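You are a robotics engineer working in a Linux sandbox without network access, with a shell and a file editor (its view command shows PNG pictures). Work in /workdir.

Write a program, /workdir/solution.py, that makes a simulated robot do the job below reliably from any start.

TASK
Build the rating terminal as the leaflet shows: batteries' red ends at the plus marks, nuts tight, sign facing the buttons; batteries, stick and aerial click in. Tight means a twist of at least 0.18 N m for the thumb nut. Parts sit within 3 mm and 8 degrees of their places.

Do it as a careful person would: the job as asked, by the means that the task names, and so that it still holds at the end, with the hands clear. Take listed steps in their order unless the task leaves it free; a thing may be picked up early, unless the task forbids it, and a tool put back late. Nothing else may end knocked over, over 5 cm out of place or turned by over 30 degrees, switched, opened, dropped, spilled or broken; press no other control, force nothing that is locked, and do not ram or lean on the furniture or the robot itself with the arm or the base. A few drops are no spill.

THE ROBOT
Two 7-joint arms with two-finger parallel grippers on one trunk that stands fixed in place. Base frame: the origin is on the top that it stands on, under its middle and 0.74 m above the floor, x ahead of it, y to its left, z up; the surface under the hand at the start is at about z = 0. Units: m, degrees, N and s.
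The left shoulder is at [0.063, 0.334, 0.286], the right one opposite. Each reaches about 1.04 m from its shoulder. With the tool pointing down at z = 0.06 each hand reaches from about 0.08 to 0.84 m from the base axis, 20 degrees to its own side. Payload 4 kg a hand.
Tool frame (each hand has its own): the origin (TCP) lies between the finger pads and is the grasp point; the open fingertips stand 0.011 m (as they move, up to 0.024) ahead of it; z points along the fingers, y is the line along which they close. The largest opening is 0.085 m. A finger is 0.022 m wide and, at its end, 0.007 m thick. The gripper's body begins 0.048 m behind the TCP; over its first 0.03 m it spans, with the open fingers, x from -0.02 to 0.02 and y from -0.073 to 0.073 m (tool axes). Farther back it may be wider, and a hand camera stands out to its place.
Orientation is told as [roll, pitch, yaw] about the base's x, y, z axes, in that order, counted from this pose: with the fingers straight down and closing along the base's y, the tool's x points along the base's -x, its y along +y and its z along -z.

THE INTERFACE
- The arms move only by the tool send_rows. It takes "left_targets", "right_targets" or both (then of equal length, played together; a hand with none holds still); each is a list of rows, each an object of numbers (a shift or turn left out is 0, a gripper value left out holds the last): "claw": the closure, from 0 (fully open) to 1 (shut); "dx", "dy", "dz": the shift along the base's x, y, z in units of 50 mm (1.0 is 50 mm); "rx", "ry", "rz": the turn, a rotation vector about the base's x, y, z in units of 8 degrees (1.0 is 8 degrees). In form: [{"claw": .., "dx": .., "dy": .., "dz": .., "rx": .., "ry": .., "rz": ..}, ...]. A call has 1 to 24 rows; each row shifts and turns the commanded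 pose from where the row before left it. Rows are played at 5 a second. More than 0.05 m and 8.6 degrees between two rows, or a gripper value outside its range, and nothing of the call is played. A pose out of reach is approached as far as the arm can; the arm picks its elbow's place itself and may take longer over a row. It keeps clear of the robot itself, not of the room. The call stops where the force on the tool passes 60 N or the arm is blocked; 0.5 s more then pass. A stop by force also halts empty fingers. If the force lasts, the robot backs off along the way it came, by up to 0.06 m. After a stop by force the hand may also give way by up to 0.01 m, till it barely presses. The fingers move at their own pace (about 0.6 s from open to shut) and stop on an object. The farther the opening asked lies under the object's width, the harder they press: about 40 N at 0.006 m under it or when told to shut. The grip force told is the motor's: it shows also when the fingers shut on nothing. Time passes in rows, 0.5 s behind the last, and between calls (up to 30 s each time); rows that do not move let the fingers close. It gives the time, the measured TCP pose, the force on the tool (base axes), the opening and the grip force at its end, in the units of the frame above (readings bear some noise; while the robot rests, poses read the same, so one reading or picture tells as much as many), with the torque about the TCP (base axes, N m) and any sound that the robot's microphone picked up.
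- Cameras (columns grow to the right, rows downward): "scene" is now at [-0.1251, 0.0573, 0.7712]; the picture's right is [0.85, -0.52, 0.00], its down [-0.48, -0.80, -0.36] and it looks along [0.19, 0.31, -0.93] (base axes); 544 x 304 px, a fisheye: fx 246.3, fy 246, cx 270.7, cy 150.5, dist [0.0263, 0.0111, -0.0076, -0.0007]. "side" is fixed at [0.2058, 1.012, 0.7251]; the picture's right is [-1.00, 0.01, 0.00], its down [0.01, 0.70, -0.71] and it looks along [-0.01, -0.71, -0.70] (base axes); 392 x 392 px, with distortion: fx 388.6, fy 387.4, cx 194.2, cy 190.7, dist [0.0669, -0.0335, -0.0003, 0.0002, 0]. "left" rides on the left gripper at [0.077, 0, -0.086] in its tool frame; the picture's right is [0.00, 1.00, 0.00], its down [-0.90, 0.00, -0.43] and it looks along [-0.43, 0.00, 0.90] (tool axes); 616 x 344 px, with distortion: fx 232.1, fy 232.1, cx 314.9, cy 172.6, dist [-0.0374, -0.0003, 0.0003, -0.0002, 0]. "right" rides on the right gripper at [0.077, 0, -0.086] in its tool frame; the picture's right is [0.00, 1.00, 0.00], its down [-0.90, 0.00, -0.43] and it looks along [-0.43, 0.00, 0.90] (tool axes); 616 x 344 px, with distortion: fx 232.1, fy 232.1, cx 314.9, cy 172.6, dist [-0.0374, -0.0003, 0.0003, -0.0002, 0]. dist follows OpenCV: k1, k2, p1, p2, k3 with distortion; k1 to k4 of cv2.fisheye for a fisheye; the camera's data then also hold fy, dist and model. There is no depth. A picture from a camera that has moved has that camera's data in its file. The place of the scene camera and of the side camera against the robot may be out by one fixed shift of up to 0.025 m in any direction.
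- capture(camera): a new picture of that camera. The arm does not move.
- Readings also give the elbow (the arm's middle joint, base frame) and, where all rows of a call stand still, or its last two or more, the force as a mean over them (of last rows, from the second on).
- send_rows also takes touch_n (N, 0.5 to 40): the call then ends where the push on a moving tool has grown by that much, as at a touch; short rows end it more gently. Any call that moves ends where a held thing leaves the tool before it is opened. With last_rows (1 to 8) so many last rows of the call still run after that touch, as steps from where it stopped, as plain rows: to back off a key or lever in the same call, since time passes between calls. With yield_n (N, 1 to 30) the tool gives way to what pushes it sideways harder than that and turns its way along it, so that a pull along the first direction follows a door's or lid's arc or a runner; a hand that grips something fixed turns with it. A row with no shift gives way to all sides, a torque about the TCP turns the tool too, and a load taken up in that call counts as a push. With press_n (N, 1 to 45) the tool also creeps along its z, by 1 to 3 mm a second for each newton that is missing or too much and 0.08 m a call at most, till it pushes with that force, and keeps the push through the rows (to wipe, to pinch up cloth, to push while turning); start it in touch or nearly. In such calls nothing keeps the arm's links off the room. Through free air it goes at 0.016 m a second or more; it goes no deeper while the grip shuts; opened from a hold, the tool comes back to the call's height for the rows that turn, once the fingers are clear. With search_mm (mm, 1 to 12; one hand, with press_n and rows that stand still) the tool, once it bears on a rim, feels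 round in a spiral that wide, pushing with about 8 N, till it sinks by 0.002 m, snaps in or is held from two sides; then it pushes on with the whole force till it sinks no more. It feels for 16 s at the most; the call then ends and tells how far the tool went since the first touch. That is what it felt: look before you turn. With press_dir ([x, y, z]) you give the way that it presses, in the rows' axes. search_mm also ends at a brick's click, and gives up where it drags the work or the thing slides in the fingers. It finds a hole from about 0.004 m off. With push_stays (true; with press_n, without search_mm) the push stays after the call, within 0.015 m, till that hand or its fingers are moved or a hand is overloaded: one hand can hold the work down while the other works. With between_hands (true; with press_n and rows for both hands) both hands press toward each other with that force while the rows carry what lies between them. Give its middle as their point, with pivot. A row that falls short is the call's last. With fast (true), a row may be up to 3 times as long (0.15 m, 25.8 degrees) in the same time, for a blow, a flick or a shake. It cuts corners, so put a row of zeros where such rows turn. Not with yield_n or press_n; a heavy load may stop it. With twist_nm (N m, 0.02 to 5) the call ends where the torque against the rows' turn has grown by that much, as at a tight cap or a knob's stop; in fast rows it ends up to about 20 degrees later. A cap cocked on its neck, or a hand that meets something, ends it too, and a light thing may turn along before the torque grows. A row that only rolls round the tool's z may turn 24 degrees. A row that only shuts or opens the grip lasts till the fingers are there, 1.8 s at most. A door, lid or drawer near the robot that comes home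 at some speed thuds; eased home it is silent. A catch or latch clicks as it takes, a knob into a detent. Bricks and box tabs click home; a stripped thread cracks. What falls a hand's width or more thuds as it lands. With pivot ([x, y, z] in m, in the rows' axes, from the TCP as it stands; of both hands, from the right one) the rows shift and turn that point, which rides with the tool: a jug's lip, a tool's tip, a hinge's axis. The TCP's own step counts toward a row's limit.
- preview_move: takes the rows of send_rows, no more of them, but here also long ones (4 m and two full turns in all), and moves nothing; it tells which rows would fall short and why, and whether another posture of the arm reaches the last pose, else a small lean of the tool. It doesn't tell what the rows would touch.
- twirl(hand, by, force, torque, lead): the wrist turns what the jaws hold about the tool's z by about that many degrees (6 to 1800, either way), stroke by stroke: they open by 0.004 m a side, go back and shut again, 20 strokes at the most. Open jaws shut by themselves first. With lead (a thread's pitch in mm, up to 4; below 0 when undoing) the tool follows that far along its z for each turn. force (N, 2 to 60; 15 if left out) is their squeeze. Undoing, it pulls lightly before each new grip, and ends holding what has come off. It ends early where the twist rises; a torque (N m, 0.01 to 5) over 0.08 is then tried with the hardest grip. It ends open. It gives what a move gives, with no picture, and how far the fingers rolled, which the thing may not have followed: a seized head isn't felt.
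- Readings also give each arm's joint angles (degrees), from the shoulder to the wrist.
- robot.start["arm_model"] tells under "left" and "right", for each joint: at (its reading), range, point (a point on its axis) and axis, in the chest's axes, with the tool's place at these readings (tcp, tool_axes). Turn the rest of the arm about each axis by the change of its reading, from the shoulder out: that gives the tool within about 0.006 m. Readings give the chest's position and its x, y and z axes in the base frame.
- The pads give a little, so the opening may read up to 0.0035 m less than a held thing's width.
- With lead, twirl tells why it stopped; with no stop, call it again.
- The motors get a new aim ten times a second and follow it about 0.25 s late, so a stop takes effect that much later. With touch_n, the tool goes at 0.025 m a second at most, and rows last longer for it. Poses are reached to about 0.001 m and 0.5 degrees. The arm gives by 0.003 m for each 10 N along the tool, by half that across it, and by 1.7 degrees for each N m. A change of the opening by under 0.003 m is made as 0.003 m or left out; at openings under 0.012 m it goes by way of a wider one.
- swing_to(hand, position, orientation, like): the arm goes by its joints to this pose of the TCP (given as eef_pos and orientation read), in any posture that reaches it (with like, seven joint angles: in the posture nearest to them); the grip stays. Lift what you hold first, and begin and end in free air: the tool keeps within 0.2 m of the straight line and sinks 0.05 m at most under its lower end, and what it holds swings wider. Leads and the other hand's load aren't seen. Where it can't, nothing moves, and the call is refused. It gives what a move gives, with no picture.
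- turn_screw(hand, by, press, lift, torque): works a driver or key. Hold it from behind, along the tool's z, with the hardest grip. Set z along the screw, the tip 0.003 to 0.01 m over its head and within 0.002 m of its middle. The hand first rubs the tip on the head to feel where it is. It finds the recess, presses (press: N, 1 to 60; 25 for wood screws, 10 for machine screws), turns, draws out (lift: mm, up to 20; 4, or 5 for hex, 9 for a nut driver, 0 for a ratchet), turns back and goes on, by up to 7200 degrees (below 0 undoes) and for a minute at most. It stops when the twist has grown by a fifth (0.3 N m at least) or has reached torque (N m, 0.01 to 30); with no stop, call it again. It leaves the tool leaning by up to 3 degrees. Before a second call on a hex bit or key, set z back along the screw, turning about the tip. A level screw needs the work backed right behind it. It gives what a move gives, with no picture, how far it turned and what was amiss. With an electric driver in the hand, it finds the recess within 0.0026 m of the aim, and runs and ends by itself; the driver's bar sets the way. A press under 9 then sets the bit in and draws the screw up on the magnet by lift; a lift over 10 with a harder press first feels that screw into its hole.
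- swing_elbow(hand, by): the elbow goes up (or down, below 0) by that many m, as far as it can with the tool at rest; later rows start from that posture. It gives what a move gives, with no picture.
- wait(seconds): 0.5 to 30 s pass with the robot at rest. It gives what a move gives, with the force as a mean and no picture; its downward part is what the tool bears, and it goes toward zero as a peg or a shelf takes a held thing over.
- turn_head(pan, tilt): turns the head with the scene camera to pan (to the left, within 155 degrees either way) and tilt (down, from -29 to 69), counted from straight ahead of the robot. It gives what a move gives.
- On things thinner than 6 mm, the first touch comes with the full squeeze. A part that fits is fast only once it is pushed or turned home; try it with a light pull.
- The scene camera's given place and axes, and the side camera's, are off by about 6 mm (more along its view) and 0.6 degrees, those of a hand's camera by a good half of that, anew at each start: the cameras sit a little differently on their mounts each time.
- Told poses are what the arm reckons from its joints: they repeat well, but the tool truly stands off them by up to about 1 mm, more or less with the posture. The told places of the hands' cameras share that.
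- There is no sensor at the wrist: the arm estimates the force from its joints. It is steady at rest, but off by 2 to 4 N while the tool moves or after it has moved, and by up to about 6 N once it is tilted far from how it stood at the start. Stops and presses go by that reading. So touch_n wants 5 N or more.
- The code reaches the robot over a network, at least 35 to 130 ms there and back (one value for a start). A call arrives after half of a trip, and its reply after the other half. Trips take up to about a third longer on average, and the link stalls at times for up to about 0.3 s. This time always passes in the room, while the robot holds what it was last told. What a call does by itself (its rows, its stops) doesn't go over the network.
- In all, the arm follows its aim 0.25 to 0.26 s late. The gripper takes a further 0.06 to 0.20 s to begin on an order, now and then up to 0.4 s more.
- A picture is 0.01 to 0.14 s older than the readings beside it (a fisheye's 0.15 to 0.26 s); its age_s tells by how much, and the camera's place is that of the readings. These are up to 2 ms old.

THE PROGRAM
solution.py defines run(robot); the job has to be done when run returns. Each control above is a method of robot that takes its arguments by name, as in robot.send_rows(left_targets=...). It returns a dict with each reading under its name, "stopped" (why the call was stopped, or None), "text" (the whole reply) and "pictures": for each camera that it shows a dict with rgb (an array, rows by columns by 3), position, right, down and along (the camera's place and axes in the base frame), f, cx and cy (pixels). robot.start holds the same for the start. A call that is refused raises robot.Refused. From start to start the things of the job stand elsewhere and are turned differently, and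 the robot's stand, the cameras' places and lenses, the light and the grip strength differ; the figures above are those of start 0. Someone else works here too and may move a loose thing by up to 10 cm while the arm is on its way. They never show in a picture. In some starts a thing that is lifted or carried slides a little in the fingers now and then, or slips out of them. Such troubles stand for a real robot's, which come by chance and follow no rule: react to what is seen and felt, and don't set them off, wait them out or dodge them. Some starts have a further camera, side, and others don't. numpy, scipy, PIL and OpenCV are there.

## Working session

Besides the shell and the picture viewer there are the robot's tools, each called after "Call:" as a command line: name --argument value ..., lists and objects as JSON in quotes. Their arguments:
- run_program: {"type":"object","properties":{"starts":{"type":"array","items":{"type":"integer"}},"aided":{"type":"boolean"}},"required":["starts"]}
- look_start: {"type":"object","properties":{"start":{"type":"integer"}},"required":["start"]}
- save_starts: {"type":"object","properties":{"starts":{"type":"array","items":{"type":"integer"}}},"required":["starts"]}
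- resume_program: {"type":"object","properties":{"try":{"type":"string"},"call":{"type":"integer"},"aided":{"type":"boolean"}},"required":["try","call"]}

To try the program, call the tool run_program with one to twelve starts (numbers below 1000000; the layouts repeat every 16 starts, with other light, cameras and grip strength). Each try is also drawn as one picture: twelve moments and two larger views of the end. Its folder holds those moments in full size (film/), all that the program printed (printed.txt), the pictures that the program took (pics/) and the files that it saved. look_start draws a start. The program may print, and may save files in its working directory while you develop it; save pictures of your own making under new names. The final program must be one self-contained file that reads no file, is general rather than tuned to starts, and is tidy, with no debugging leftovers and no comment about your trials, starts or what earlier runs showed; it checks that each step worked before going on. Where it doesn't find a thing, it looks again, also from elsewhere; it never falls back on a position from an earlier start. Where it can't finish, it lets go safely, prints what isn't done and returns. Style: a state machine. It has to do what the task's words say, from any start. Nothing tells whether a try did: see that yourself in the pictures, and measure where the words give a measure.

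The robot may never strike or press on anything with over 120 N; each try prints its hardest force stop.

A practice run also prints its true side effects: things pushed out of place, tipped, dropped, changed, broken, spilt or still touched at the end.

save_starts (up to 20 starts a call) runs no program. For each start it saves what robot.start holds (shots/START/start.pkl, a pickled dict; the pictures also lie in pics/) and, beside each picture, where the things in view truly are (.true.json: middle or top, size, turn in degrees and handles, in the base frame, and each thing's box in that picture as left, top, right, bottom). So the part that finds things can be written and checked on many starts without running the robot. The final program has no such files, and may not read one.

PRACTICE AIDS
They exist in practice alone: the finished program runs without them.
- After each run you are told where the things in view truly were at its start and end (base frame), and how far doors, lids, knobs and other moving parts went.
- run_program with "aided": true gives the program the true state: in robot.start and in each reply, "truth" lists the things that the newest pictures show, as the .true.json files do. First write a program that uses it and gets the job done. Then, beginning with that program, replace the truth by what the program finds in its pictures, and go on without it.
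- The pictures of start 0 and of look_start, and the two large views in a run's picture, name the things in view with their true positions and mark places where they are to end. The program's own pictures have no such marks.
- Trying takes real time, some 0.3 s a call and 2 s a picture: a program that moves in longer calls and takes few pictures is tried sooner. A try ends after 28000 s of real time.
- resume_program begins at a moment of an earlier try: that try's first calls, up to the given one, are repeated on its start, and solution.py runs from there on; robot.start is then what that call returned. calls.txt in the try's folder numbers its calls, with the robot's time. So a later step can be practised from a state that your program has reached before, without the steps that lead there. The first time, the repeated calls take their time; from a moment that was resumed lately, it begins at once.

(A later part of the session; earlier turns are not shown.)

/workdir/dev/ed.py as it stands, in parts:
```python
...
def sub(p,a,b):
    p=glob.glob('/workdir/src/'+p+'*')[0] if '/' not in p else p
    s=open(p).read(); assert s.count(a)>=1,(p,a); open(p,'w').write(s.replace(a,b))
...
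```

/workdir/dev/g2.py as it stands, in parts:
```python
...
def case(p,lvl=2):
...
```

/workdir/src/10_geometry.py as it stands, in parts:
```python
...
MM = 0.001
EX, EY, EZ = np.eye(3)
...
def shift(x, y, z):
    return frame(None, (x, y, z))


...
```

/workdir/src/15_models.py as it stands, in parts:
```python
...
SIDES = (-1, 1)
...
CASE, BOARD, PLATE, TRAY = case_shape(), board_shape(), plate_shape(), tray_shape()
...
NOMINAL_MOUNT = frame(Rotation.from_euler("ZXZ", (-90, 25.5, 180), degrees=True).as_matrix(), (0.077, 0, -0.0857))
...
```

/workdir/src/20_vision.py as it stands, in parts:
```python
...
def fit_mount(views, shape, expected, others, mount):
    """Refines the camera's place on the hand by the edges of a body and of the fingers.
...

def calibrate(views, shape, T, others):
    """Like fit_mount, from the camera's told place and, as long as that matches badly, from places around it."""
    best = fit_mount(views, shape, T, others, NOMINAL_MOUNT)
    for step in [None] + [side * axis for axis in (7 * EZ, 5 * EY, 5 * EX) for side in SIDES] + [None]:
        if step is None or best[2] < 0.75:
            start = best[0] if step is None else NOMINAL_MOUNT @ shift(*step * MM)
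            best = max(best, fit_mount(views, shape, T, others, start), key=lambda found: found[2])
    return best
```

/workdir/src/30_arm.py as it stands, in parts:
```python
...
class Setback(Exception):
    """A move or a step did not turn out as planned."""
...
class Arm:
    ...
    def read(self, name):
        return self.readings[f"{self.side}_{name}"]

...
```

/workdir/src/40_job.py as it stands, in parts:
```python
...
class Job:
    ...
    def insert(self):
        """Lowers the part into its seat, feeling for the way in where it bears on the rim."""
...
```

```bash
cd /workdir; sed -n 1,330p src/40_job.py
```

```text
# --------------------------------------------------------------------------- the job

PATIENCE = 10  # setbacks allowed for one part
DETOUR = 7.0  # what putting a part down on the way costs, in the measure of a grasp's cost
ASKEW = slack((1.2, 0.4, 2), (1, 2, 2))  # how far a part may sit from where the fingers took it
SETTLED = slack((2, 2, 2), (2, 2, 3))
THREAD_TURNS, THREAD_PITCH, TIGHT = 6, 1.0, 0.18  # turns, mm a turn, N m


class Job:
    """The state machine: each state is a method that does one step and gives the next state."""

    def __init__(self, robot):
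        self.robot = robot
        readings = dict(robot.start)
        self.left, self.right = self.arms = [Arm(robot, readings, side) for side in ("left", "right")]
        self.case, self.tray = Thing("case", CASE_FINDER), Thing("tray", TRAY_FINDER)
        self.parts = parts_list(self.case)
        self.things = [self.tray, self.case] + self.parts
        self.table = np.ones(GRID.shape[:2], bool)
        self.right_end = min(-0.39, self.right.pose[1, 3] - 0.085, self.right.read("elbow")[1] - 0.06)
        self.leaflet, self.rest = None, []
        self.views, self.arm, self.failed = [], self.right, None
        self.part = self.move = self.goal = self.held = None
        self.misfits = 0

    # ---- what is where

    @property
    def furniture(self):
        return [(TRUNK, np.eye(4)), (WALL, shift(0, self.right_end, 0))] + ([] if self.leaflet is None else [(LEAFLET, self.leaflet)])

    def bodies(self, *without):
        return self.furniture + [(thing.shape, thing.pose) for thing in self.things if thing.pose is not None and thing not in without]

    def other(self, arm):
        return self.right if arm is self.left else self.left

    def seat(self, thing):
        return self.case.pose @ thing.seat

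    def set_case(self, pose):
        self.case.pose = level(*pose[:2, 3], 0, yaw_of(pose))
        for thing in self.parts:
            if thing.fitted:
                thing.pose = self.seat(thing)

    def see_table(self):
        """Moves the wall on the right back as far as the latest views show the table."""
        right_end, left_end = table_ends(Evidence(self.views, self.furniture[:1]))
        self.right_end = min(self.right_end, right_end)
        self.table = (GRID[..., 1] > self.right_end + 0.01) & (GRID[..., 1] < left_end - 0.01)

    def on_seat(self, thing):
        """Whether a part that is not yet fitted stands in or on its seat."""
        offset = thing.centre - carry(self.seat(thing), thing.shape.middle)
        return length(offset[:2]) < 4 * MM and offset[2] < thing.kind.depth + 2 * MM

    def unfastened(self):
        """The small parts that only rest in their seats and have not been inspected since they were fitted."""
        return [thing for thing in self.parts if thing.fitted and isinstance(thing.finder, Small)
                and not (thing.inspected or thing.kind.clicks or thing.kind.screws)]

    def accept(self, thing):
        thing.fitted, thing.inspected, thing.pose, self.failed = True, False, self.seat(thing), None
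        return self.choose

    def look(self):
        view = self.arm.look()
        view.side, view.other_arm = self.arm.side, self.other(self.arm).bodies
        return view

    def search(self, thing, where):
        """Looks for a thing in the latest views: at its place in the tray, if it has one, and then anywhere."""
        evidence = Evidence(self.views, self.bodies(thing))
        if thing.home is not None and self.tray.pose is not None:
            home = self.tray.pose @ thing.home
            pose, merit = thing.finder.confirm(evidence.around(carry(home, thing.shape.middle)), [(home, 1)])
            if merit > 0.35:
                return pose
        return thing.finder.find(evidence, where)

    def relocate(self, thing):
        """Finds a loose part again in the latest views, where it was or near there."""
        thing.last_seen = thing.centre
        thing.pose = thing.finder.near(Evidence(self.views, self.bodies(thing)), thing.pose)
        if thing.pose is None:
            thing.pose = self.search(thing, self.table & (lengths(GRID[..., :2] - thing.last_seen[:2]) < 0.14 + thing.shape.reach))

    def spare_room(self, pose):
        """How much room a hand has to spare for turning the present nut, with the case at this pose."""
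        stud = shift(*(pose @ self.part.seat)[:2, 3], 0)
        spans = np.array([arm.postures([pointing(stud[:3, 3] + 0.068 * EZ, 0)])[0] for arm in self.arms])
        reach = np.minimum(spans - 0.245, 0.722 - spans).max()
        return reach if reach < 0 else clearance([stud], TURNING_HAND, self.furniture, reach)

    def holding(self):
        width = self.move.hold.width
        return max(width - 4 * MM, 1.2 * MM) < self.arm.width < width + 7 * MM

    def see_held(self, view, leeway):
        """Measures how the part sits in the fingers."""
        if not self.holding():
            raise Setback(f"the {self.part.name} is not in the hand")
        pinch = view.tool @ shift(0, 0, fingertip(self.arm.width) - 6 * MM)
        pose, quality = refit([view], self.part.shape, view.tool @ self.held, self.bodies(self.part), leeway, pinch)
        if quality > 0.25:
            self.held = inverse(view.tool) @ pose

    def in_place(self, thing):
        """Whether the latest views show a part at its seat."""
        seat = self.see_case(self.views, thing.guide, self.bodies(thing.guide)) @ thing.seat
        pose, quality = refit(self.views, thing.shape, seat, self.bodies(thing), SETTLED)
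        if thing.kind is SIGN_KIND:
            pose = thing.finder.righted(Evidence(self.views, self.bodies(thing)), pose)
        seen, meant = carry(pose, thing.shape.corners), carry(seat, thing.shape.corners)
        foot = meant[:, 2] < meant[:, 2].min() + 0.025
        return quality > 0.55 and lengths(seen - meant)[foot].max() < 2.8 * MM and apart(pose, seat)[1] < 7

    def checked(self, thing):
        """Whether the latest views, or else closer ones, show a part at its seat."""
        if self.views and self.in_place(thing):
            return True
        self.look_over(thing.centre, 0.13)
        return bool(self.views) and self.in_place(thing)

    def see_case(self, views, guide, others):
        """Measures where the case is, by the guide; gives its pose as these views have it."""
        pose, quality = refit(views, guide.shape, guide.pose, others, slack((3, 3, 0.5), (0.2, 0.2, 1.5)))
        if quality < 0.4:
            self.case.last_seen = self.case.centre
            raise Setback("the case is not where it was")
        pose = pose if guide is self.case else pose @ inverse(guide.seat)
        self.set_case(pose)
        return pose

    # ---- moving about

    def parking(self, arm):
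        return pointing((0.24, 0.66, 0.33), 240) if arm is self.left else pointing((0.46, max(-0.36, self.right_end + 0.26), 0.33), 190)

    def park(self, arm):
        self.arm = arm
        if apart(arm.aim, self.parking(arm))[0] > 0.02:
            self.go(self.parking(arm))

    def use(self, arm):
        """Makes an arm the one at work, and takes the other out of its way."""
        self.park(self.other(arm))
        self.arm = arm

    def go(self, goal, onward=()):
        """Takes the hand to the goal with what it holds."""
        load, carried = np.zeros((0, 4)), []
        if self.held is not None:
            load, carried = self.part.shape.balls(12 * MM), [self.part]
            load[:, :3] = carry(self.held, load[:, :3])
        arm, bodies = self.arm, self.bodies(*carried) + self.other(self.arm).bodies
        try:
            arm.travel(goal, bodies, load, onward)
        except NoWay:
            if np.abs(arm.read("joint angles"))[[2, 4]].max() < 60:
                raise
            arm.untangle(self.parking(arm))
            arm.travel(goal, bodies, load, onward)

    def go_to_any(self, poses):
        """Takes the hand to the first of the poses that it reaches with ease; tells whether there was one."""
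        strains, balls = self.arm.strain(poses), hand_balls(round(self.arm.width, 3))
        easiest = (poses[k] for k in np.argsort(strains.round(1), kind="stable") if strains[k] < np.inf)
        for pose in itertools.islice((pose for pose in easiest if clearance([pose], balls, self.bodies(), 0.02) >= 0.02), 4):
            with contextlib.suppress(NoWay):
                self.go(pose)
                return True
        return False

    def view_from(self, point, far, bearing):
        """A picture of a point, with the hand about that far from it and turned by about bearing from the arm's line."""
        away = unit((point - self.arm.shoulder) * (1, 1, 0))
        yaw = np.degrees(np.arctan2(away[1], away[0])) + 180 + bearing
        poses = [moved(pointing(point, yaw + turned, pitch) @ shift(0.02, 0, -far - more), out * away)
                 for turned in (0, 30, -30) for more in (0, 0.04) for pitch in (0, -15, 15) for out in (0, -0.05, 0.05, -0.1, 0.1)]
        return [self.look()] if self.go_to_any(poses) else []

    def look_over(self, point, far):
        """Two pictures of a point from different sides."""
        if self.held is None:
            poses = [pointing(point + far * EZ, yaw) for yaw in range(0, 360, 45)]
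            self.use(min(self.arms, key=lambda arm: min(arm.strain(poses).min(), 9) + 0.5 * (arm is not self.arm)))
        twist = np.random.uniform(-30, 30)
        self.views = [view for bearing in (-45, 45) for view in self.view_from(point, far, bearing + twist)]

    def look_everywhere(self, stray):
        """Pictures of the whole table from both hands; the places they are taken from stray by up to that much."""
        self.views = []
        for arm, places in ((self.right, [(0.33, 0.06), (0.2, -0.02), (0.33, -0.12), (0.33, -0.34)]),
                            (self.left, [(0.33, 0.66), (0.33, 0.45), (0.33, 0.24), (0.18, 0.16)])):
            self.use(arm)
            arm.grip(FULL_OPENING)
            for place in places:
                if arm is self.right and self.part is None:
                    self.see_table()
                x, y = np.array(place) + np.random.uniform(-stray, stray, 2)
                spot, yaw = (x, max(y, self.right_end + 0.26), 0.3), 180 + np.random.uniform(-stray, stray) * 700
                if self.go_to_any([pointing(spot, yaw, pitch) for pitch in (12, 0, 25)][:3 if stray else 1]):
                    self.views.append(self.look())

    def placing(self, height):
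        """The tool's pose that has the held part that high above its goal."""
        return moved(self.goal @ self.move.place.spin @ inverse(self.held), height * EZ)

    def short(self):
        """How far the held part stands above its goal."""
        return self.arm.pose[2, 3] - self.placing(0)[2, 3]

    def plan(self):
        """The part's next move: to its seat, or to a place from where that is easier."""
        thing = self.part
        bodies, whim = self.bodies(thing), 0.7 * thing.tries
        kind, arms, source = thing.kind, self.arms, None
        if self.held is None:
            source = Grasps(kind, thing.pose, arms, bodies, whim, self.on_seat(thing))
        else:
            kind, arms = dataclasses.replace(kind, holds=[Hold(inverse(self.held), self.move.hold.width, 0)]), [self.arm]
        move = best_move(source, Grasps(kind, self.seat(thing), arms, bodies, whim, True)) if self.misfits < 3 else None
        limit = np.inf if move is None else move.cost - DETOUR
        if limit > 1:
            target = Grasps(thing.kind, self.seat(thing), self.arms, bodies, whim, True)
            for pose in resting_places(kind, bodies + self.rest, self.table, thing.centre):
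                first = best_move(source, Grasps(kind, pose, arms, bodies, whim), limit)
                if first is not None:
                    second = best_move(Grasps(thing.kind, pose, self.arms, bodies, whim), target, limit - first.cost)
                    cost = first.cost + (second.cost if second else 100 - angle(pose[:3, 2], thing.pose[:3, 2]) / 3)
                    if cost < limit:
                        move, limit = first, cost
        if move is None:
            if self.held is None:
                thing.lose()
            raise Setback(f"no grasp takes the {thing.name} further")
        return move

    def plan_drag(self):
        """The move of the face plate that takes the case to where the present nut can be turned."""
        plate, whim = self.part.guide, 0.7 * self.part.tries
        others = self.bodies(self.case, *(thing for thing in self.parts if thing.fitted))
        source = Grasps(PLATE_KIND, plate.pose, self.arms, others, whim)
        for room in (0.02, 0.01):
            for goal in itertools.islice(drags(self.case.pose, others + self.rest, lambda pose: self.spare_room(pose) > room), 20):
                move = best_move(source, Grasps(PLATE_KIND, goal @ plate.seat, self.arms, others, whim), 8)
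                if move is not None:
                    return move
        raise Setback("there is no room to turn the thumb nut")

    def reach_for(self, tool, name):
        """Takes the open fingers down around a thing from above."""
        self.go(backed(tool, HOVER), [tool])
        self.arm.line(backed(tool, 0.035))
        if self.arm.feel(tool, 5 * MM, 9) and apart(self.arm.pose, tool)[0] > 2 * MM:
            raise Setback(f"the fingers met something on the way to the {name}")

    # ---- the states: getting to know the table

    def rise(self):
        for arm in self.arms:
            x, _, z = arm.pose[:3, 3]
            arm.line(moved(arm.aim, (min(0, 0.42 - x), 0, 0.34 - z)), 0.045)
        return self.survey

    def survey(self):
        """Finds the table's ends, the large things and the leaflet."""
        self.look_everywhere(0.05 * bool(self.case.tries))
        self.see_table()
        large = [thing for thing in self.things if isinstance(thing.finder, Flat)]
        for thing in large:
            thing.pose = self.search(thing, self.table)
        if self.leaflet is None:
            self.leaflet = find_leaflet(Evidence(self.views, self.bodies()), self.table)
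        for thing in large:
            if thing.pose is None and (thing is self.case or not self.case.tries):
                raise Setback(f"the {thing.name} was not found")
        return self.calibrate

    def calibrate(self):
        """Finds how each camera sits on its hand, from views of the case all round."""
        for arm in self.arms:
            self.use(arm)
            views = []
            for bearing, opening in ((-120, 0.085), (-40, 0.03), (40, 0.06), (120, 0.015)):
                arm.grip(opening)
                views += self.view_from(self.case.pose[:3, 3], 0.14, bearing)
            if len(views) < 2:
                raise Setback("the case could not be viewed")
            arm.mount, pose = calibrate(views, CASE, self.case.pose, self.furniture)
            if arm is self.left:
                self.set_case(pose)
            arm.offset = arm.offset + self.case.pose[:3, 3] - pose[:3, 3]
            for view in self.views + views:
                if view.side == arm.side:
                    view.mount, view.offset = arm.mount, arm.offset
        self.read_marks(views)
        return self.find_parts

    def read_marks(self, views):
        """Turns each battery's seat so that its red end lies at the bay's plus mark."""
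        spots = np.array([(x, y, 0) for x in range(-3, 4) for y in range(-3, 4)]) * MM
        for battery in self.parts[:len(BAYS)]:
            redness = 0
            for side, view in itertools.product(SIDES, views):
                pixels = view.project(carry(self.case.pose, spots + (battery.seat[0, 3] + side * MARK_X * MM, MARK_Y * MM, FLOOR * MM)))
                colours = view.sample(pixels[None])[0]
                redness += side * np.clip(colours[:, 0] - colours[:, 1], 0, None) @ view.inside(pixels, 1)
            battery.seat = frame(turn(EY, np.copysign(90, redness))[:3, :3], battery.seat[:3, 3])

    def find_parts(self):
        for thing in self.things:
            if isinstance(thing.finder, Flat) and thing.pose is not None and thing is not self.case:
                thing.pose = thing.finder.refine(Evidence(self.views, self.bodies(thing)), thing.pose)[0]
        board, plate = (thing.pose for thing in self.parts if isinstance(thing.finder, Flat))
        if board is not None and plate is not None:
            self.rest = [(PLATE_REST, board @ turn(EZ, 180 * ((inverse(board) @ plate)[1, 3] < 0)))]
        for thing in sorted(self.parts, key=lambda thing: (thing.home is None, "button" not in thing.name)):
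            if thing.pose is None:
                thing.pose = self.search(thing, self.table)
        return self.choose

    # ---- the states: one part after the other

    def choose(self):
```

```bash
cd /workdir; sed -n 330,600p src/40_job.py
```

```text
    def choose(self):
        self.part = next((thing for thing in self.parts if not thing.fitted), None)
        self.misfits = 0
        if self.part is None:
            return self.inspect if self.unfastened() else self.finish
        if self.part.tries > PATIENCE:
            return self.finish
        if self.part.kind.screws and self.spare_room(self.case.pose) < 0.006:
            return self.drag_case
        if self.part.kind is PLATE_KIND and self.unfastened():
            return self.inspect
        return self.seek if self.part.pose is None else self.approach

    def drag_case(self):
        """Drags the case by the block on its face plate to where a hand can stand upright over the next stud."""
        plate, (arm, hold, grasp, _, goal, _) = self.part.guide, self.plan_drag()
        self.part.tries += 1
        self.use(arm)
        arm.grip(grasp.opening)
        self.go(backed(grasp.tool, HOVER), [grasp.tool, goal @ hold.tool])
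        self.see_case([self.look()], plate, self.bodies(plate))
        self.reach_for(plate.pose @ hold.tool, plate.name)
        arm.grip(0)
        arm.play([pose @ hold.tool for pose in between(plate.pose, goal, 5 * MM, 2)], touch_n=25)
        self.set_case(arm.pose @ inverse(plate.seat @ hold.tool))
        arm.grip(grasp.opening)
        arm.line(backed(arm.aim, HOVER), 0.02)
        self.see_case([self.look()] + self.view_from(plate.centre, 0.14, 0), plate, self.bodies(plate))
        return self.choose

    def seek(self):
        """Looks for a part that is missing: around where it was, and failing that all over the table."""
        thing = self.part
        spot, thing.last_seen = thing.last_seen, None
        if spot is None:
            self.look_everywhere(0.05)
        else:
            self.look_over(spot * (1, 1, 0), 0.22)
        thing.pose = self.search(thing, self.table) if self.views else None
        if thing.pose is None:
            raise Setback(f"the {thing.name} was not found")
        return self.approach

    def approach(self):
        """Looks at the part from beside and from above its grasp, until the grasp holds good."""
        thing, self.move = self.part, self.plan()
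        for _ in range(3):
            grasp, centre = self.move.pick, thing.centre
            self.use(self.move.arm)
            self.arm.grip(max(grasp.opening, 0.04))
            asides = [backed(grasp.tool, 0.1) @ shift(x, side * y, 0) for x, y in ((0, 0.08), (-0.03, 0.05)) for side in SIDES]
            self.views = [self.look()] if self.go_to_any(asides) else []
            self.go(backed(grasp.tool, HOVER))
            self.views.append(self.look())
            for other in self.parts:
                if other is thing or (thing.tries and not other.fitted and other.pose is not None and length(other.centre - centre) < 0.1):
                    self.relocate(other)
            if thing.pose is None:
                return self.seek
            self.move = self.plan()
            if length(thing.centre - centre) < 0.02 and self.move.arm is self.arm:
                break
        if self.on_seat(thing) and angle(thing.pose[:3, 2], self.seat(thing)[:3, 2]) < 12:
            if thing.kind.clicks and not isinstance(self.failed, Stuck):
                return self.push_home
            if not (thing.kind.clicks or thing.kind.screws) and self.in_place(thing):
                return self.accept(thing)
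        return self.pick

    def pick(self):
        thing, grasp = self.part, self.move.pick
        self.use(self.move.arm)
        arm = self.arm
        arm.grip(grasp.opening)
        self.reach_for(grasp.tool, thing.name)
        if thing.kind.screws and self.on_seat(thing):
            self.unscrew()
        arm.grip(0)
        self.held = inverse(self.move.hold.tool)
        self.see_held(self.look(), slack((2.5, 0.4, 0.5), (1, 1, 2)))
        arm.line(moved(arm.aim, 0.02 * EZ), 7 * MM)
        arm.line(moved(arm.aim, 0.03 * EZ))
        return self.bring

    def unscrew(self):
        for _ in range(5):
            self.arm.twirl(-900, THREAD_PITCH, 0.7)
            if self.holding():
                return
        raise Setback("the thumb nut does not come off")

    def bring(self):
        """Carries the part to just above its seat, or above a resting place."""
        view = self.look()
        self.see_held(view, ASKEW)
        self.part.pose = view.tool @ self.held
        self.move = self.plan()
        self.goal = self.move.goal
        self.go(self.placing(self.part.kind.depth + 0.025), [self.placing(0)])
        return self.align if np.allclose(self.goal, self.seat(self.part)) else self.set_down

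    def set_down(self):
        self.part.tries += 1
        self.see_held(self.look(), ASKEW)
        self.arm.line(self.placing(0.018))
        self.arm.feel(self.placing(-8 * MM), 2 * MM, 6)
        self.let_go(self.move.place.opening)
        return self.choose

    def align(self):
        """Lines the part up with its seat, both seen in the same picture."""
        thing = self.part
        for height in (9 * MM, 3 * MM, 3 * MM):
            view = self.look()
            self.see_held(view, ASKEW)
            if self.misfits >= 3:
                raise Setback(f"the {thing.name} sits badly in the hand")
            others = self.bodies(thing, thing.guide) + [(thing.shape, view.tool @ self.held)]
            self.goal = self.see_case([view], thing.guide, others) @ thing.seat
            pose = self.placing(thing.kind.depth + height)
            aside = length((pose - self.arm.aim)[:2, 3])
            if aside > 4 * MM:
                self.arm.line(moved(pose, max(0, self.arm.aim[2, 3] - pose[2, 3]) * EZ))
            self.arm.line(pose, 8 * MM)
            if height < 5 * MM and aside < MM:
                break
        return self.insert

    def insert(self):
        """Lowers the part into its seat, feeling for the way in where it bears on the rim."""
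        arm, thing, kind = self.arm, self.part, self.part.kind
        arm.clicked = False
        arm.feel(self.placing(-4 * MM), 1.5 * MM, 6)
        if self.short() > kind.depth - 2.2 * MM and kind is not BATTERY_KIND:
            arm.press(10, 3, search_mm=4)
        if kind.clicks:
            arm.press_to_click()
        arm.ease()
        strayed = length((arm.pose - self.placing(0))[:2, 3]) > 5 * MM
        if not arm.clicked and (strayed or not -5 * MM < self.short() < kind.depth - 2.2 * MM):
            self.misfits += 1
            if kind is STICK_KIND and self.misfits == 2:
                thing.seat = thing.seat @ turn(EZ, 180)
            raise Setback(f"the {thing.name} did not go in")
        return self.tighten if kind.screws else self.release

    def push_home(self):
        """Presses a part that stands in its seat the rest of the way, with the shut fingertips on its top."""
        thing, arm = self.part, self.arm
        seated = np.r_[thing.centre[:2], carry(self.seat(thing), thing.shape.corners)[:, 2].max() + fingertip(0)]
        arm.grip(0)
        if not self.go_to_any([pointing(seated + 0.04 * EZ, yaw) for yaw in range(0, 360, 30)]):
            raise NoWay(f"the top of the {thing.name} is out of reach")
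        arm.clicked = False
        touched = arm.feel(moved(arm.aim, -0.044 * EZ), 2 * MM, 6)
        if touched:
            arm.press_to_click()
        down = touched and abs(arm.pose[2, 3] - seated[2]) < 1.5 * MM
        arm.line(moved(arm.aim, HOVER * EZ), 0.02)
        if not (arm.clicked or down):
            raise Stuck(f"the {thing.name} does not click in")
        return self.accept(thing)

    def tighten(self):
        """Runs the nut down its stud, and turns it on until it bears the twist."""
        arm, nut, width = self.arm, self.part, self.move.hold.width
        nut.pose, self.held = arm.pose @ self.held, None
        arm.grip(width + 9 * MM)
        height = self.goal[2, 3] + (THREAD_TURNS * THREAD_PITCH - 3) * MM + fingertip(width)
        arm.line(pointing((*nut.centre[:2], height), heading(arm.pose)[0]))
        turns = 0
        for _ in range(6):
            rolled, stopped = arm.twirl(360 * np.clip(THREAD_TURNS + 0.3 - turns, 0.6, 2.5), THREAD_PITCH, 1.4 * TIGHT)
            turns += rolled / 360
            if stopped:
                break
        if not stopped or turns < THREAD_TURNS - 2 or not any(arm.wrench(5) > 1.7 * TIGHT for _ in range(8)):
            raise Setback("the thumb nut did not get tight")
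        self.accept(nut)
        arm.untangle(self.parking(arm))
        return self.choose

    def let_go(self, opening):
        self.part.pose, self.held = self.arm.pose @ self.held, None
        self.arm.grip(opening)
        self.arm.line(backed(self.arm.aim, HOVER), 0.02)

    def release(self):
        """Lets go, and looks whether the part sits in its place."""
        thing = self.part
        self.let_go(self.move.place.opening)
        if thing.kind.clicks:
            return self.accept(thing) if self.arm.clicked else self.approach
        self.views = [self.look()]
        if not self.checked(thing):
            raise Setback(f"the {thing.name} is not in its place")
        return self.accept(thing)

    def inspect(self):
        """Looks from the front whether the parts that only rest in their seats are still there."""
        self.look_over(carry(self.case.pose, (0, -0.06, 0.03)), 0.17)
        for thing in self.unfastened():
            thing.inspected = True
            if not self.checked(thing):
                thing.lose()
        return self.choose

    # ---- the states: setbacks and the end

    def recover(self):
        """Gets the hand clear after a setback, and takes the work up again."""
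        arm, thing = self.arm, self.part
        arm.ease()
        if self.held is not None:
            arm.take(self.robot.wait(seconds=1))
            if not self.holding():
                thing.pose, thing.last_seen, self.held = None, arm.pose[:3, 3], None
                arm.grip(arm.width + 8 * MM)
        if arm.pose[2, 3] < 0.16:
            arm.play(between(arm.aim, backed(arm.aim, 0.04), 0.01))
        if isinstance(self.failed, NoWay):
            with contextlib.suppress(self.robot.Refused):
                arm.untangle(self.parking(arm))
        if thing is None:
            return self.survey
        if self.case.last_seen is not None:
            return self.find_case
        return self.choose if self.held is None else self.bring

    def find_case(self):
        """Looks for the case around where it was, by its face plate once that is on."""
        self.look_over(self.case.last_seen, 0.22)
        guide = next((thing for thing in self.parts if thing.fitted and thing.kind is PLATE_KIND), self.case)
        loose = [(thing.shape, thing.pose) for thing in self.things
                 if thing.pose is not None and not thing.fitted and thing not in (self.case, self.part)]
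        pose = guide.finder.find(Evidence(self.views, self.furniture + loose), self.table) if self.views else None
        if pose is None:
            raise Setback("the case was not found")
        self.set_case(pose)
        self.case.last_seen = None
        return self.choose if self.held is None else self.bring

    def finish(self):
        """Puts down what is still held, takes the hands clear and tells what is not done."""
        with contextlib.suppress(Setback, self.robot.Refused):
            if self.held is not None:
                self.arm.feel(moved(self.arm.aim, -self.arm.aim[2, 3] * EZ), 5 * MM, 6)
                self.let_go(self.arm.width + 8 * MM)
            for arm in (self.arm, self.other(self.arm)):
                self.park(arm)
        undone = [thing.name for thing in self.parts if not thing.fitted]
        print(f"Not done: {', '.join(undone)} ({self.failed})." if undone else "The terminal is built.")

    def step(self, state):
        try:
            return state()
        except (Setback, self.robot.Refused) as setback:
            self.failed, thing = setback, self.part or self.case
            thing.tries += 1
            return self.recover if thing.tries <= PATIENCE else self.finish


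def run(robot):
    job = Job(robot)
    state = job.rise
    while state is not None:
        state = job.step(state)
```

```bash
cd /workdir; cat dev/calb.py; cat dev/mk.sh; cat dev/mm.sh; cat dev/ed.py; cat dev/lg.sh; ls dev runs | head -100
```

```text
# calibration benchmark: start from a wrong mount, see whether it comes back
exec(open('/workdir/dev/st.py').read())
rng=np.random.default_rng(int(sys.argv[1])); _N=NOMINAL_MOUNT
for run in sys.argv[2:]:
  for side in('left','right'):
    job,vs=calviews(run,side); NOMINAL_MOUNT=_N; t=time.time(); m0,T0,q0=calibrate(vs,CASE,job.case.pose,job.furniture); d=to_twist(inverse(_N)@m0); out=[]
    for k in range(4):
        NOMINAL_MOUNT=m0@from_twist(rng.normal(size=6)*slack((2.5,2.5,5),.45))
        for v in vs: v.mount=NOMINAL_MOUNT
        m,T,q=calibrate(vs,CASE,from_twist(rng.normal(size=6)*slack((3,3,0),(0,0,.3)))@job.case.pose,job.furniture); out.append(f'{apart(m,m0)[0]*1e3:.1f}/{q:.2f}')
    NOMINAL_MOUNT=_N
    print(run,side,len(vs),d[:3]*1e3,np.degrees(d[3:]),T0[:3,3]*1e3,round(q0,2),*out,round((time.time()-t)/5,1),flush=True)
#!/bin/bash
# usage: mk.sh [RESUME path] [STOP expr] [VERBOSE]
cd /workdir; cat src/[0-4]*.py dev/harness.py > solution.py
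R=${1:+$(realpath $1)}
echo "RESUME='$R'; VERBOSE=${3:-0}; STOP=lambda job,state: ${2:-False}" >> solution.py
[ -n "$EXTRA" ] && cat $EXTRA >> solution.py
python -m py_compile solution.py && rm -rf __pycache__
#!/bin/bash
# mm.sh N... : mock runs, two at a time
export OMP_NUM_THREADS=1 OPENBLAS_NUM_THREADS=1
cd /workdir; printf "%s\n" "$@" | xargs -P2 -I{} bash -c 'mkdir -p /tmp/mock{}; sed "s#/tmp/mock#/tmp/mock{}#g" dev/mock.py > /tmp/mock{}/m.py; timeout 500 python /tmp/mock{}/m.py {} "$EV" > /tmp/mock{}/out.txt 2>&1'
for i in "$@"; do echo "== $i: $(tail -n 4 /tmp/mock$i/out.txt)"; grep -E "SETB|drag |STAGE|noway" /tmp/mock$i/log.txt | cut -c1-150 | awk "!s[substr(\$0,1,24)]++" | head -4; done
import glob
def sub(p,a,b):
    p=glob.glob('/workdir/src/'+p+'*')[0] if '/' not in p else p
    s=open(p).read(); assert s.count(a)>=1,(p,a); open(p,'w').write(s.replace(a,b))
def cut(p,a,b,new=''):
    f=glob.glob('/workdir/src/'+p+'*')[0]; s=open(f).read(); i=s.index(a); j=s.index(b,i); open(f,'w').write(s[:i]+new+s[j:])
#!/bin/bash
# compact log of a run: lg.sh 019 [start]
cat /workdir/runs/$1_start${2:-*}/log.txt | sed 's/the \(left\|right\) tool went since the first touch//; s/stopped in row [0-9]* (\(left\|right\) hand)//; s/, or is held from two sides.*//; s/  */ /g' | tr -d "{}'" | cut -c1-${W:-200}
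dev:
L004.pkl
ba.py
base.py
c1.py
cal0.pkl
calb.py
case0.pkl
d1.py
d2.py
data.py
dims.py
e1.py
e2.py
e3.py
e4.py
ed.py
g1.py
g2.py
g3.py
g4.py
g5.py
g6.py
g7.py
g8.py
harness.py
l1.py
lg.sh
lib0.py
mk.sh
mm.sh
mock.py
mont.py
p1.py
p2.py
plate0.pkl
r1.py
st.py
t1.py
w1.py
x.py

runs:
002_start13
003_start0
004_start0
005_start0
006_start0
007_start0
008_start0
009_start16
009_start22
010_start33
010_start34
010_start35
010_start36
010_start37
010_start39
010_start40
011_start0
012_start0
013_start0
014_start0
015_start0
016_start0
017_start0
018_start0
019_start0
020_start0
021_start0
022_start0
023_start0
024_start0
025_start0
026_start0
027_start0
028_start1
028_start12
028_start15
028_start3
029_start1
029_start12
029_start15
029_start3
```

```bash
cd /workdir; cat dev/st.py; ls src; cat src/9*.py 2>/dev/null | head -150
```

```text
# load a saved state offline:  job=load('runs/012_start0', 74)
import glob,sys,os
_cwd=os.getcwd(); os.makedirs('/tmp/st',exist_ok=True); os.chdir('/tmp/st'); __name__='dev'
for f in sorted(glob.glob('/workdir/src/*.py'))+['/workdir/dev/harness.py']: exec(compile(open(f).read(),f,'exec'))
os.chdir('/workdir'); sys.path.insert(0,'dev'); from mont import mont
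import json
fit=_fit
def load(run,n,name=''):
    job=_load(sorted(glob.glob(f'{sorted(glob.glob("runs/"+run+"*"))[0]}/states/{n:04d}_{name}*'))[-1],None)[0]
    for a,b in zip(job.parts,parts_list(job.case)): a.kind,a.finder,a.shape,a.home=b.kind,b.finder,b.shape,b.home; a.seat[:3,3]=b.seat[:3,3]
    return job
def picfile(run,n):
    d=sorted(glob.glob("runs/"+run+"*"))[0]; caps=[int(l.split()[0]) for l in open(d+'/calls.txt') if 'capture' in l]
    fs=sorted((f for f in glob.glob(d+'/pics/*.png') if not os.path.basename(f).startswith('000_')),key=lambda f:int(os.path.basename(f).split('_')[0]))
    return fs[caps.index(n)-len(caps)]
def pic(run,n,job,w=None):
    f=picfile(run,n); p=json.load(open(f[:-3]+'json')); p['rgb']=cv2.imread(f)[:,:,::-1].copy()
    a=job.left if 'left' in f else job.right; v=View(p,a.mount,a.width if w is None else w,a.offset); return v
def overlay(v,items,others=(),s=3,size=None,centre=None):
    im=cv2.resize(np.clip(v.rgb,0,255).astype(np.uint8)[:,:,::-1],None,fx=s,fy=s,interpolation=cv2.INTER_CUBIC).copy()
    for (sh,T),col in zip(items,[(255,0,255),(0,255,0),(255,255,0),(0,255,255)]*9):
        e=Edges(v,sh,T,[b for b in list(others)+list(items) if b[1] is not T]+v.hiding)
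        for p in v.project(carry(T,e.points)): cv2.circle(im,tuple(np.round((p*s+(s-1)/2)*8).astype(int)),7,col,-1,cv2.LINE_AA,3)
    if size:
        c=v.project(carry(items[0][1],items[0][0].middle) if centre is None else centre)*s; im=cv2.getRectSubPix(im,(size*s,size*s),(float(round(c[0])),float(round(c[1]))))
    return im
def mload(i,pat='*choose*',k=0): return _load(sorted(glob.glob(f'/tmp/mock{i}/states/{pat}'))[k],None)[0]
def top(job,extra=(),s=700):
    im=np.full((int(.8*s),int(1.3*s),3),255,np.uint8); P=lambda p:np.round(np.c_[(0.85-p[:,1])*s,(0.7-p[:,0])*s]).astype(np.int32)
    for (sh,T),col in [(b,(0,0,0)) for b in job.bodies()+job.rest]+[(b,(0,0,255)) for b in extra]:
        if sh is WALL: continue
        for so in (sh.solids if sh is TRUNK else [None]):
            cv2.polylines(im,[cv2.convexHull(P(carry(T,so.corners() if so else sh.corners)))],True,col,1,cv2.LINE_AA)
        if sh is CASE:
            for p in P(carry(T,[(-.113,.036,0),(.113,.036,0)])): cv2.circle(im,tuple(map(int,p)),4,col,-1)
    return im
def calviews(run,side):
    d=sorted(glob.glob("runs/"+run+"*"))[0]; S=sorted(glob.glob(d+'/states/*')); a=int(os.path.basename([s for s in S if 'calibrate' in s][-1])[:4]); b=int(os.path.basename([s for s in S if 'find_parts' in s][-1])[:4])
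    job=load(run,a,'calibrate'); caps=[int(l.split()[0]) for l in open(d+'/calls.txt') if 'capture' in l and a<int(l.split()[0])<=b and side in picfile(run,int(l.split()[0]))]
    return job,[pic(run,n,job,w) for n,w in zip(caps,(.085,.03,.06,.015))]
00_head.py
10_geometry.py
15_models.py
20_vision.py
25_finding.py
30_arm.py
35_parts.py
40_job.py
```

```bash
cd /workdir; python - <<'E'
import sys; sys.path.insert(0,'dev')
from ed import *
s=open('src/20_vision.py').read(); i=s.index('def calibrate(')
open('src/20_vision.py','w').write(s[:i]+'''def calibrate(views, shape, T, others):
    """Like fit_mount, from places along the camera's view and, as long as that matches badly, from places beside it."""
    def better(start):
        return max(best, fit_mount(views, shape, T, others, start), key=lambda found: found[2])

    best = fit_mount(views, shape, T, others, NOMINAL_MOUNT)
    for axis, side in itertools.product((7 * EZ, 5 * EY, 5 * EX), SIDES):
        if axis[2] or best[2] < 0.75:
            best = better(NOMINAL_MOUNT @ shift(*side * axis * MM))
    return better(best[0])
''')
sub('40','''            arm.mount, pose = calibrate(views, CASE, self.case.pose, self.furniture)
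''','''            arm.mount, pose, quality = calibrate(views, CASE, self.case.pose, self.furniture)
            if quality < 0.6:
                raise Setback(f"the {arm.side} camera's place was not found")
''')
E
cat dev/harness.py; cat dev/mock.py
```

```text
# ======================= dev harness (not part of the final program)
import pickle, sys, types, io, os, glob, time
_G=globals(); _m=types.ModuleType('sol'); _m.__dict__.update(_G); sys.modules['sol']=_m
for _v in list(_G.values()):
    if isinstance(_v,type) and _v.__module__==__name__: _v.__module__='sol'
np.set_printoptions(precision=2,suppress=True,linewidth=200)
_LOG=open('log.txt','w')
_ELB=open('elbow.txt','w')
def log(*a): print(*a,file=_LOG,flush=True)
def _consts():
    c={}
    for k,v in _G.items():
        if isinstance(v,(Shape,Flat,Small,Kind)): c[k]=v
    return c
class _Spy:
    def __init__(s,r): s._r=r; s.start=r.start; s.Refused=r.Refused; s.n=0; s.t=r.start['time']; s.last=None; s.j={}; s.bad=0; s.truth=r.start.get('truth')
    def __getattr__(s,name):
        def f(**k):
            s.n+=1
            try: r=getattr(s._r,name)(**k)
            except s.Refused as e: log('   REFUSED',name,e); raise
            s.t=r.get('time',s.t)
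            s.j={a:r.get(a+'_joint angles',s.j.get(a)) for a in('left','right')}
            if name not in('capture','preview_move'): print(s.n,name,*[(a[0],r[a+'_elbow'],s.j[a]) for a in ('left','right')],file=_ELB,flush=True)
            if r.get('truth'): s.truth=r['truth']
            if name=='capture': s.last=s.n; return r
            extra=[l for l in r['text'].split('\n') if l and not l.startswith(('left joints','right joints','left_','right_','chest','head','time','truth','every row'))]
            extra=[l.split(';')[0].replace('the force on the tool changed by as much as was asked','TOUCH') if 'as was asked' in l else l for l in extra]
            opt={a:b for a,b in k.items() if not a.endswith('targets') and a!='press_dir'}
            h=k.get('hand') or ('left' if 'left_targets' in k else 'right')
            rows=k.get(h+'_targets',[]); claw=rows and 'claw' in rows[-1]
            if name=='preview_move':
                s.bad+=bool(extra)
                if extra and s.bad%10==1: log(f'   #{s.n} preview({s.bad})',str(extra)[str(extra).find('('):][:90],s.j.get(h))
            elif name=='swing_to' and not extra: log(f'   #{s.n} swing {h[0]}',np.round(k['like']),np.round(np.array(s.j[h])-k['like']),np.round((np.array(r[h+'_eef_pos'])-k['position'])*1e3,1))
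            elif name=='twirl': log(f'   #{s.n} twirl',round(k['by']),'z',r[h+'_eef_pos'][2],*extra,s.j[h])
            elif _STATE=='tighten' and not extra: print(round(r[h+'_torque'][2],2),end=' ',file=_LOG)
            elif extra or (opt and _STATE!='pick') or (claw and rows[-1]['claw']>.99) or VERBOSE:
                log(f'   #{s.n} {s.t} {h[0]} {name if name!="send_rows" else len(rows)}',opt,'z',round(r[h+'_eef_pos'][2]*1e3,1),'F',r[h+'_wrist_force'],*([np.array(r[h+'_eef_pos'][:2])*1e3,'M',r[h+'_torque']] if VERBOSE else []),'w',r[h+'_grip_width'],r[h+'_grasp_force'],*extra,*([r[h+'_joint angles']] if VERBOSE else []))
            return r
        return f
def _save(job,state):
    if state.__name__ not in SAVE: return
    ids={id(v):k for k,v in _consts().items()}; ids[id(job.robot)]='ROBOT'
    class P(pickle.Pickler):
        def persistent_id(s,o): return ids.get(id(o))
    os.makedirs('states',exist_ok=True)
    tones={id(v):v.__dict__.pop('tones',None) for v in job.views}
    for v in job.views: v.rgb=v.rgb.astype(np.uint8)
    P(open(f'states/{job.robot.n:04d}_{state.__name__}.pkl','wb')).dump((job,state.__name__,job.robot.n))
    for v in job.views:
        v.rgb=v.rgb.astype(np.float32)
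        if tones[id(v)] is not None: v.tones=tones[id(v)]
def _load(path,robot):
    c=dict(_consts(),ROBOT=robot)
    class U(pickle.Unpickler):
        def persistent_load(s,k): return c[k]
        def find_class(s,m,n): return _G[n] if n in _G and m=='sol' else super().find_class(m,n)
    job,name,n=U(open(path,'rb')).load()
    for v in job.views: v.rgb=v.rgb.astype(np.float32)
    return job,name,n
SAVE=('drag_case','survey','calibrate','find_parts','choose','pick','align','insert','tighten','release','finish','inspect','recover','push_home')
_fit=fit; _refit=refit; _SPY=None; _STATE=''
def refit(views,shape,T,others,leeway,about=None):
    T2,q=_refit(views,shape,T,others,leeway,about)
    A=about if about is not None else frame(None,carry(T,shape.middle)); d=to_twist(inverse(A)@T2@inverse(T)@A)
    if _SPY: log(f'     fit#{_SPY.last} {"held" if about is not None else "seat" if leeway is SETTLED else "guide"} q={q:.2f} d',np.round(d[:3]*1e3,1),np.round(np.degrees(d[3:]),1))
    return T2,q
_travel=Arm.travel
def _tr(s,goal,bodies,load=np.zeros((0,4)),onward=()):
    try: _travel(s,goal,bodies,load,onward)
    except NoWay as e:
        if _SPY and 'no way' in str(e):
            ws=list(itertools.islice(s.ways(s.aim,goal,np.concatenate([hand_balls(round(s.width,3)),load]),bodies),13))
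            if getattr(s,'_nw',None)!=_SPY.n: log('     noway',s.side,len(ws),'ways',s.aim[:3,3],round(heading(s.aim)[0]),'->',goal[:3,3],round(heading(goal)[0]),np.array(s.postures([s.aim,goal])).T.ravel(),np.round(s.read('joint angles')))
            s._nw=_SPY.n; os.makedirs('states',exist_ok=True); pickle.dump((s.side,s.aim,goal,[T for _,T in bodies],load,list(onward),dict(s.readings,pictures=0)),open(f'states/{_SPY.n:04d}_noway.pk','wb'))
        raise
Arm.travel=_tr
def _truth(job,t):
    if t is None or t.pose is None: return ''
    c=carry(t.pose,t.shape.middle); s=f'{c*1e3} tip{angle(t.pose[:3,2],EZ):.0f}'
    tr=job.robot.truth
    if tr:
        x=min(tr,key=lambda x:length(c-x['centre'])); s+=f' | {x["name"]} {np.round((x["centre"]-c)*1e3,1)} t{x["tilt"]}'
    return s
def run(robot):
    global _SPY,_STATE
    _SPY=spy=_Spy(robot)
    if RESUME and robot.start['time']>0:
        job,name,spy.n=_load(RESUME,spy); state=getattr(job,name); job.left.readings.update({k:v for k,v in robot.start.items() if k!='pictures'})
        fresh=parts_list(job.case)
        for k,v in Job(spy).__dict__.items(): job.__dict__.setdefault(k,v)
        for t in job.things: t.__dict__.setdefault('last_seen',None)
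        if job.arm is None: job.arm=job.right
        for a,b in zip(job.parts,fresh):
            a.kind,a.finder,a.shape,a.home=b.kind,b.finder,b.shape,b.home; a.seat[:3,3]=b.seat[:3,3]
    else:
        job=Job(spy); state=job.rise
    while state is not None:
        _STATE=state.__name__; _save(job,state); t0=time.process_time()
        if STOP(job,state): break
        if _STATE not in('choose','bring','align'): log(f'[{spy.n} t={spy.t}] {_STATE}',job.part.name if job.part and _STATE in('approach','seek') else '',_truth(job,job.part) if _STATE in('pick',) else '',f'short {job.short()*1e3:.1f}' if _STATE in('insert','release','tighten') and job.held is not None else '')
        if _STATE=='pick': m=job.move; log('     move',m.arm.side,'seat' if np.allclose(m.goal,job.seat(job.part)) else f'STAGE {m.goal[:3,3]*1e3}',f'cost {m.cost:.1f} tilt {angle(m.pick.tool[:3,2],-EZ):.0f},{angle(m.place.tool[:3,2],-EZ):.0f} open {m.pick.opening*1e3:.0f},{m.place.opening*1e3:.0f}',np.array(m.arm.postures([m.place.tool])).ravel())
        c0=job.case.pose
        f0=job.failed; state=job.step(state)
        if job.failed is not f0 and job.failed: log('  !! SETBACK',job.failed)
        if _STATE=='drag_case': log('     drag',job.arm.side,(job.case.pose-c0)[:2,3]*1e3,round(wrap(yaw_of(job.case.pose)-yaw_of(c0)),1),'room',round(job.spare_room(c0),3),round(job.spare_room(job.case.pose),3))
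        if _STATE=='find_parts':
            for t in job.things: log('    ',t.name,_truth(job,t))
        if _STATE=='calibrate':
            for a in job.arms: d=to_twist(inverse(NOMINAL_MOUNT)@a.mount); log('    ',a.side,d[:3]*1e3,np.degrees(d[3:]),a.offset*1e3)
        if time.process_time()-t0>4: log(f'     cpu {time.process_time()-t0:.0f}')
    print('fitted',sum(t.fitted for t in job.parts),'time',spy.t)
# crude kinematic stand-in for the robot, to catch program errors offline
import sys,os,runpy
exec(open('/workdir/dev/p1.py').read().split("if __name__")[0])
class Refused(Exception): pass
class Mock:
    Refused=Refused
    def __init__(s,i):
        s.case,s.parts,s.tray=scene(i); s0=pickle.load(open(f'/workdir/shots/{i}/start.pkl','rb')); s.pic=s0['pictures']['left']; s.t=0
        s.T={h:pointing(s0[h+'_eef_pos'],0) for h in('left','right')}; s.w={h:.085 for h in s.T}; s.hold={}; s.q={h:np.array(s0[h+'_joint angles'],float) for h in s.T}; s.L={h:Linkage(s0['arm_model'][h],s0['chest position']) for h in s.T}; s.tq=0; s.turns=0; s.start=dict(s.reply(),**{k:s0[k] for k in('arm_model','chest position')}); s.n=0; s.events={}
        s.rays=None
    def reply(s,stopped=None,text='every row is in reach'):
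        r=dict(time=s.t,stopped=stopped,text=text+'\n'+(stopped or ''),pictures={})
        for h,T in s.T.items():
            r.update({h+'_eef_pos':list(T[:3,3]),h+'_orientation':list(Rotation.from_matrix(T[:3,:3]@TOOL_DOWN).as_euler('xyz',degrees=True)),h+'_grip_width':s.w[h],h+'_grasp_force':0,h+'_wrist_force':[0,0,0],h+'_torque':[0,0,s.tq*(s.w[h]<.03)],h+'_elbow':list(s.L[h].chain(s.q[h][None])[0][0,3].round(3)),h+'_joint angles':list(s.q[h].round(1))})
        return r
    def preview_move(s,**k): return dict(text='every row is in reach',stopped=None)
    def track(s,h):
        for _ in range(2): s.q[h]=s.L[h].toward(s.q[h][None],s.T[h])[0]
    def swing_to(s,hand,position,orientation,like):
        s.T[hand]=frame(Rotation.from_euler('xyz',orientation,degrees=True).as_matrix()@TOOL_DOWN,position); s.q[hand]=np.array(like,float)
        for _ in range(30):
            d=s.L[hand].toward(s.q[hand][None],s.T[hand])[0]-s.q[hand]; s.q[hand]+=d*min(1,15/(np.abs(d).max()+1e-9))
        s.q[hand]=wrap(s.q[hand]); s.t+=1
        if hand in s.hold: p,H=s.hold[hand]; p.pose=s.T[hand]@H
        return s.reply()
    def wait(s,**k): return s.reply()
    def floor(s,p):
        for q in parts_list(s.case):
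            g=s.case.pose@q.seat
            if q.name==p.name and length((g-p.pose)[:2,3])<.004: return g[2,3]-p.pose[2,3]
        return levels([(TRAY,s.tray)],p.pose[:3,3])[0]-carry(p.pose,p.shape.corners)[:,2].min()
    def send_rows(s,**k):
        h='left' if 'left_targets' in k else 'right'; text=''; stopped=None
        for r in k[h+'_targets']:
            s.t+=.2; T=s.T[h]; g=lambda *a:np.array([r.get(x,0) for x in a],float)
            assert length(g('dx','dy','dz'))<=(3 if k.get('fast') else 1) and length(g('rx','ry','rz'))<=(3.2 if k.get('fast') else 1.075) or (length(g('rx','ry','rz'))<=3 and abs(unit(g('rx','ry','rz'))@T[:3,2])>.999),r
            s.T[h]=frame(Rotation.from_rotvec(g('rx','ry','rz')*8,degrees=True).as_matrix()@T[:3,:3],T[:3,3]+g('dx','dy','dz')*.05-(.003*EZ if 'press_n' in k else 0))
            s.track(h)
            if getattr(s,'drag',None) is not None:
                new=s.T[h]@s.drag
                for p in s.parts:
                    if abs(carry(inverse(s.case.pose),p.centre)[:2]/(.135,.07)).max()<1: p.pose=new@inverse(s.case.pose)@p.pose
                s.case.pose=new
            if h in s.hold:
                p,H=s.hold[h]; p.pose=s.T[h]@H; d=s.floor(p)
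                if d>1e-4 and ('touch_n' in k or 'press_n' in k):
                    s.T[h]=moved(s.T[h],d*EZ); p.pose=s.T[h]@H; text='heard: snap'
                    if 'touch_n' in k: stopped='changed by as much as was asked'; break
            if 'claw' in r:
                w=(1-r['claw'])*.085
                if w>s.w[h]: s.hold.pop(h,None); s.drag=None
                elif w<.001 and length(carry(inverse(s.case.pose)@s.T[h],(0,0,.018))-(0,.046,.042))<.012 and s.w[h]>.025 and length(s.parts[9].pose[:2,3]-s.case.pose[:2,3])<.005: w=.018; s.drag=inverse(s.T[h])@s.case.pose
                else:
                    for p in s.parts:
                        q=carry(inverse(s.T[h])@p.pose,p.shape.balls(.002)[:,:3]); q=q[(abs(q[:,0])<.011)&(q[:,2]<fingertip(w+.02))&(q[:,2]>-.015)&(abs(q[:,1])<s.w[h]/2+.001)]
                        if len(q) and np.ptp(q[:,1])>w:
                            w=np.ptp(q[:,1]); H=inverse(s.T[h])@p.pose; H[1,3]-=(q[:,1].max()+q[:,1].min())/2; s.hold[h]=(p,H); p.pose=s.T[h]@H
                s.w[h]=w
        s.n+=1
        if s.n in s.events: stopped=s.events[s.n](s,h) or stopped
        return s.reply(stopped,text)
    def twirl(s,**k): s.hold.clear(); s.turns+=k['by']/360; st=s.turns>6; s.turns*=not st; s.tq=.4*st; return dict(s.reply('twist' if st else None),**{'fingers rolled':k['by']})
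    def capture(s,camera):
        C=s.T[camera]@NOMINAL_MOUNT; p=dict(s.pic,position=C[:3,3],right=C[:3,0],down=C[:3,1],along=C[:3,2]); v=View(p,NOMINAL_MOUNT,s.w[camera])
        if s.rays is None: s.rays=v.rays(np.stack(np.meshgrid(np.arange(616.),np.arange(344.)),-1).reshape(-1,2))@C[:3,:3]
        b=[(TRUNK,np.eye(4)),(TRAY,s.tray),(CASE,s.case.pose),(Shape([box(0,-100,3000,200,0,1500,WHITE)]),shift(0,-.55,0)),(Shape([box(0,100,3000,200,0,1,GREY)]),shift(0,.95,0)),
           (Shape([box(0,95,430,190,0,20,WHITE)]),level(.5,.2,0,-88)),(finger_shape(s.w[camera],True),s.T[camera])]+[(q.shape,q.pose) for q in s.parts]
        b+=[(Shape([patch(x+20,16,2.6,9,FLOOR,(235,60,50)) for x in BAYS]),s.case.pose)]
        b+=[(Shape([box(x,-2.05,7,0.1,60,68,PAINTS['yellow']) for x in range(-24,25,12)]),s.parts[-1].pose)]
        p['rgb']=cv2.GaussianBlur(cast(b,C[:3,3],s.rays@C[:3,:3].T)[1].reshape(344,616,3),(0,0),.8).astype(np.uint8)
        r=s.reply(); r['pictures']={camera:p}; return r
if __name__=='__main__':
    os.makedirs('/tmp/mock',exist_ok=True); os.chdir('/tmp/mock'); m=Mock(int(sys.argv[1]))
    if sys.argv[2:]: exec(sys.argv[2])
    runpy.run_path('/workdir/solution.py')['run'](m)
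```

```bash
cd /workdir; dev/mk.sh; dev/mm.sh 0 2 6 7 13 14 2>&1 | cut -c1-200
```

```text
== 0: The terminal is built.
fitted 15 time 313.99999999999136
== 2: The terminal is built.
fitted 15 time 365.7999999999885
     drag right [ -0.01 -11.02] 13.0 room -0.007 0.027
  !! SETBACK no grasp takes the sign further
== 6: The terminal is built.
fitted 15 time 358.1999999999886
     move left STAGE [256.83  58.25  35.8 ] cost 0.0 tilt 1,0 open 16,16 [  0.36  35.25 -24.93]
== 7: Not done: sign (no grasp takes the sign further).
fitted 14 time 433.599999999985
     move left STAGE [396. 748.   0.] cost 0.1 tilt 0,0 open 30,30 [  0.49  38.6  -80.39]
     drag left [ 44.05 -33.03] -26.0 room -0.049 0.022
     move left STAGE [ 480. -116.    7.] cost 0.7 tilt 15,15 open 38,38 [ 0.53 27.22  2.92]
     noway left 0 ways [ 0.38 -0.15  0.1 ] 120 -> [0.4  0.27 0.11] 169 [ 0.58 57.8  -3.61  0.37 34.21 -0.62] [ 45.  49. -22.  75.  20.  60. -10.]
== 13: Not done: thumb nut, thumb nut, memory stick, aerial, sign (no grasp takes the thumb nut further).
fitted 10 time 320.5999999999917
  !! SETBACK no grasp takes the thumb nut further
== 14: Not done: sign (no grasp takes the sign further).
fitted 14 time 448.19999999998515
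     noway right 12 ways [ 0.42 -0.34  0.34] 0 -> [0.33 0.06 0.3 ] 180 [   0.51   80.1  -177.68    0.54   69.79  -65.62] [117. -38.  77.  95.  37.  95
     noway left 0 ways [ 0.44 -0.17  0.15] 120 -> [ 0.37 -0.21  0.1 ] 120 [ 0.65 73.75 -6.93  0.64 67.03  0.33] [ 46.  53. -16.  54.  14.  74.  -0.]
  !! SETBACK the left arm has no way there
  !! SETBACK no grasp takes the sign further
```

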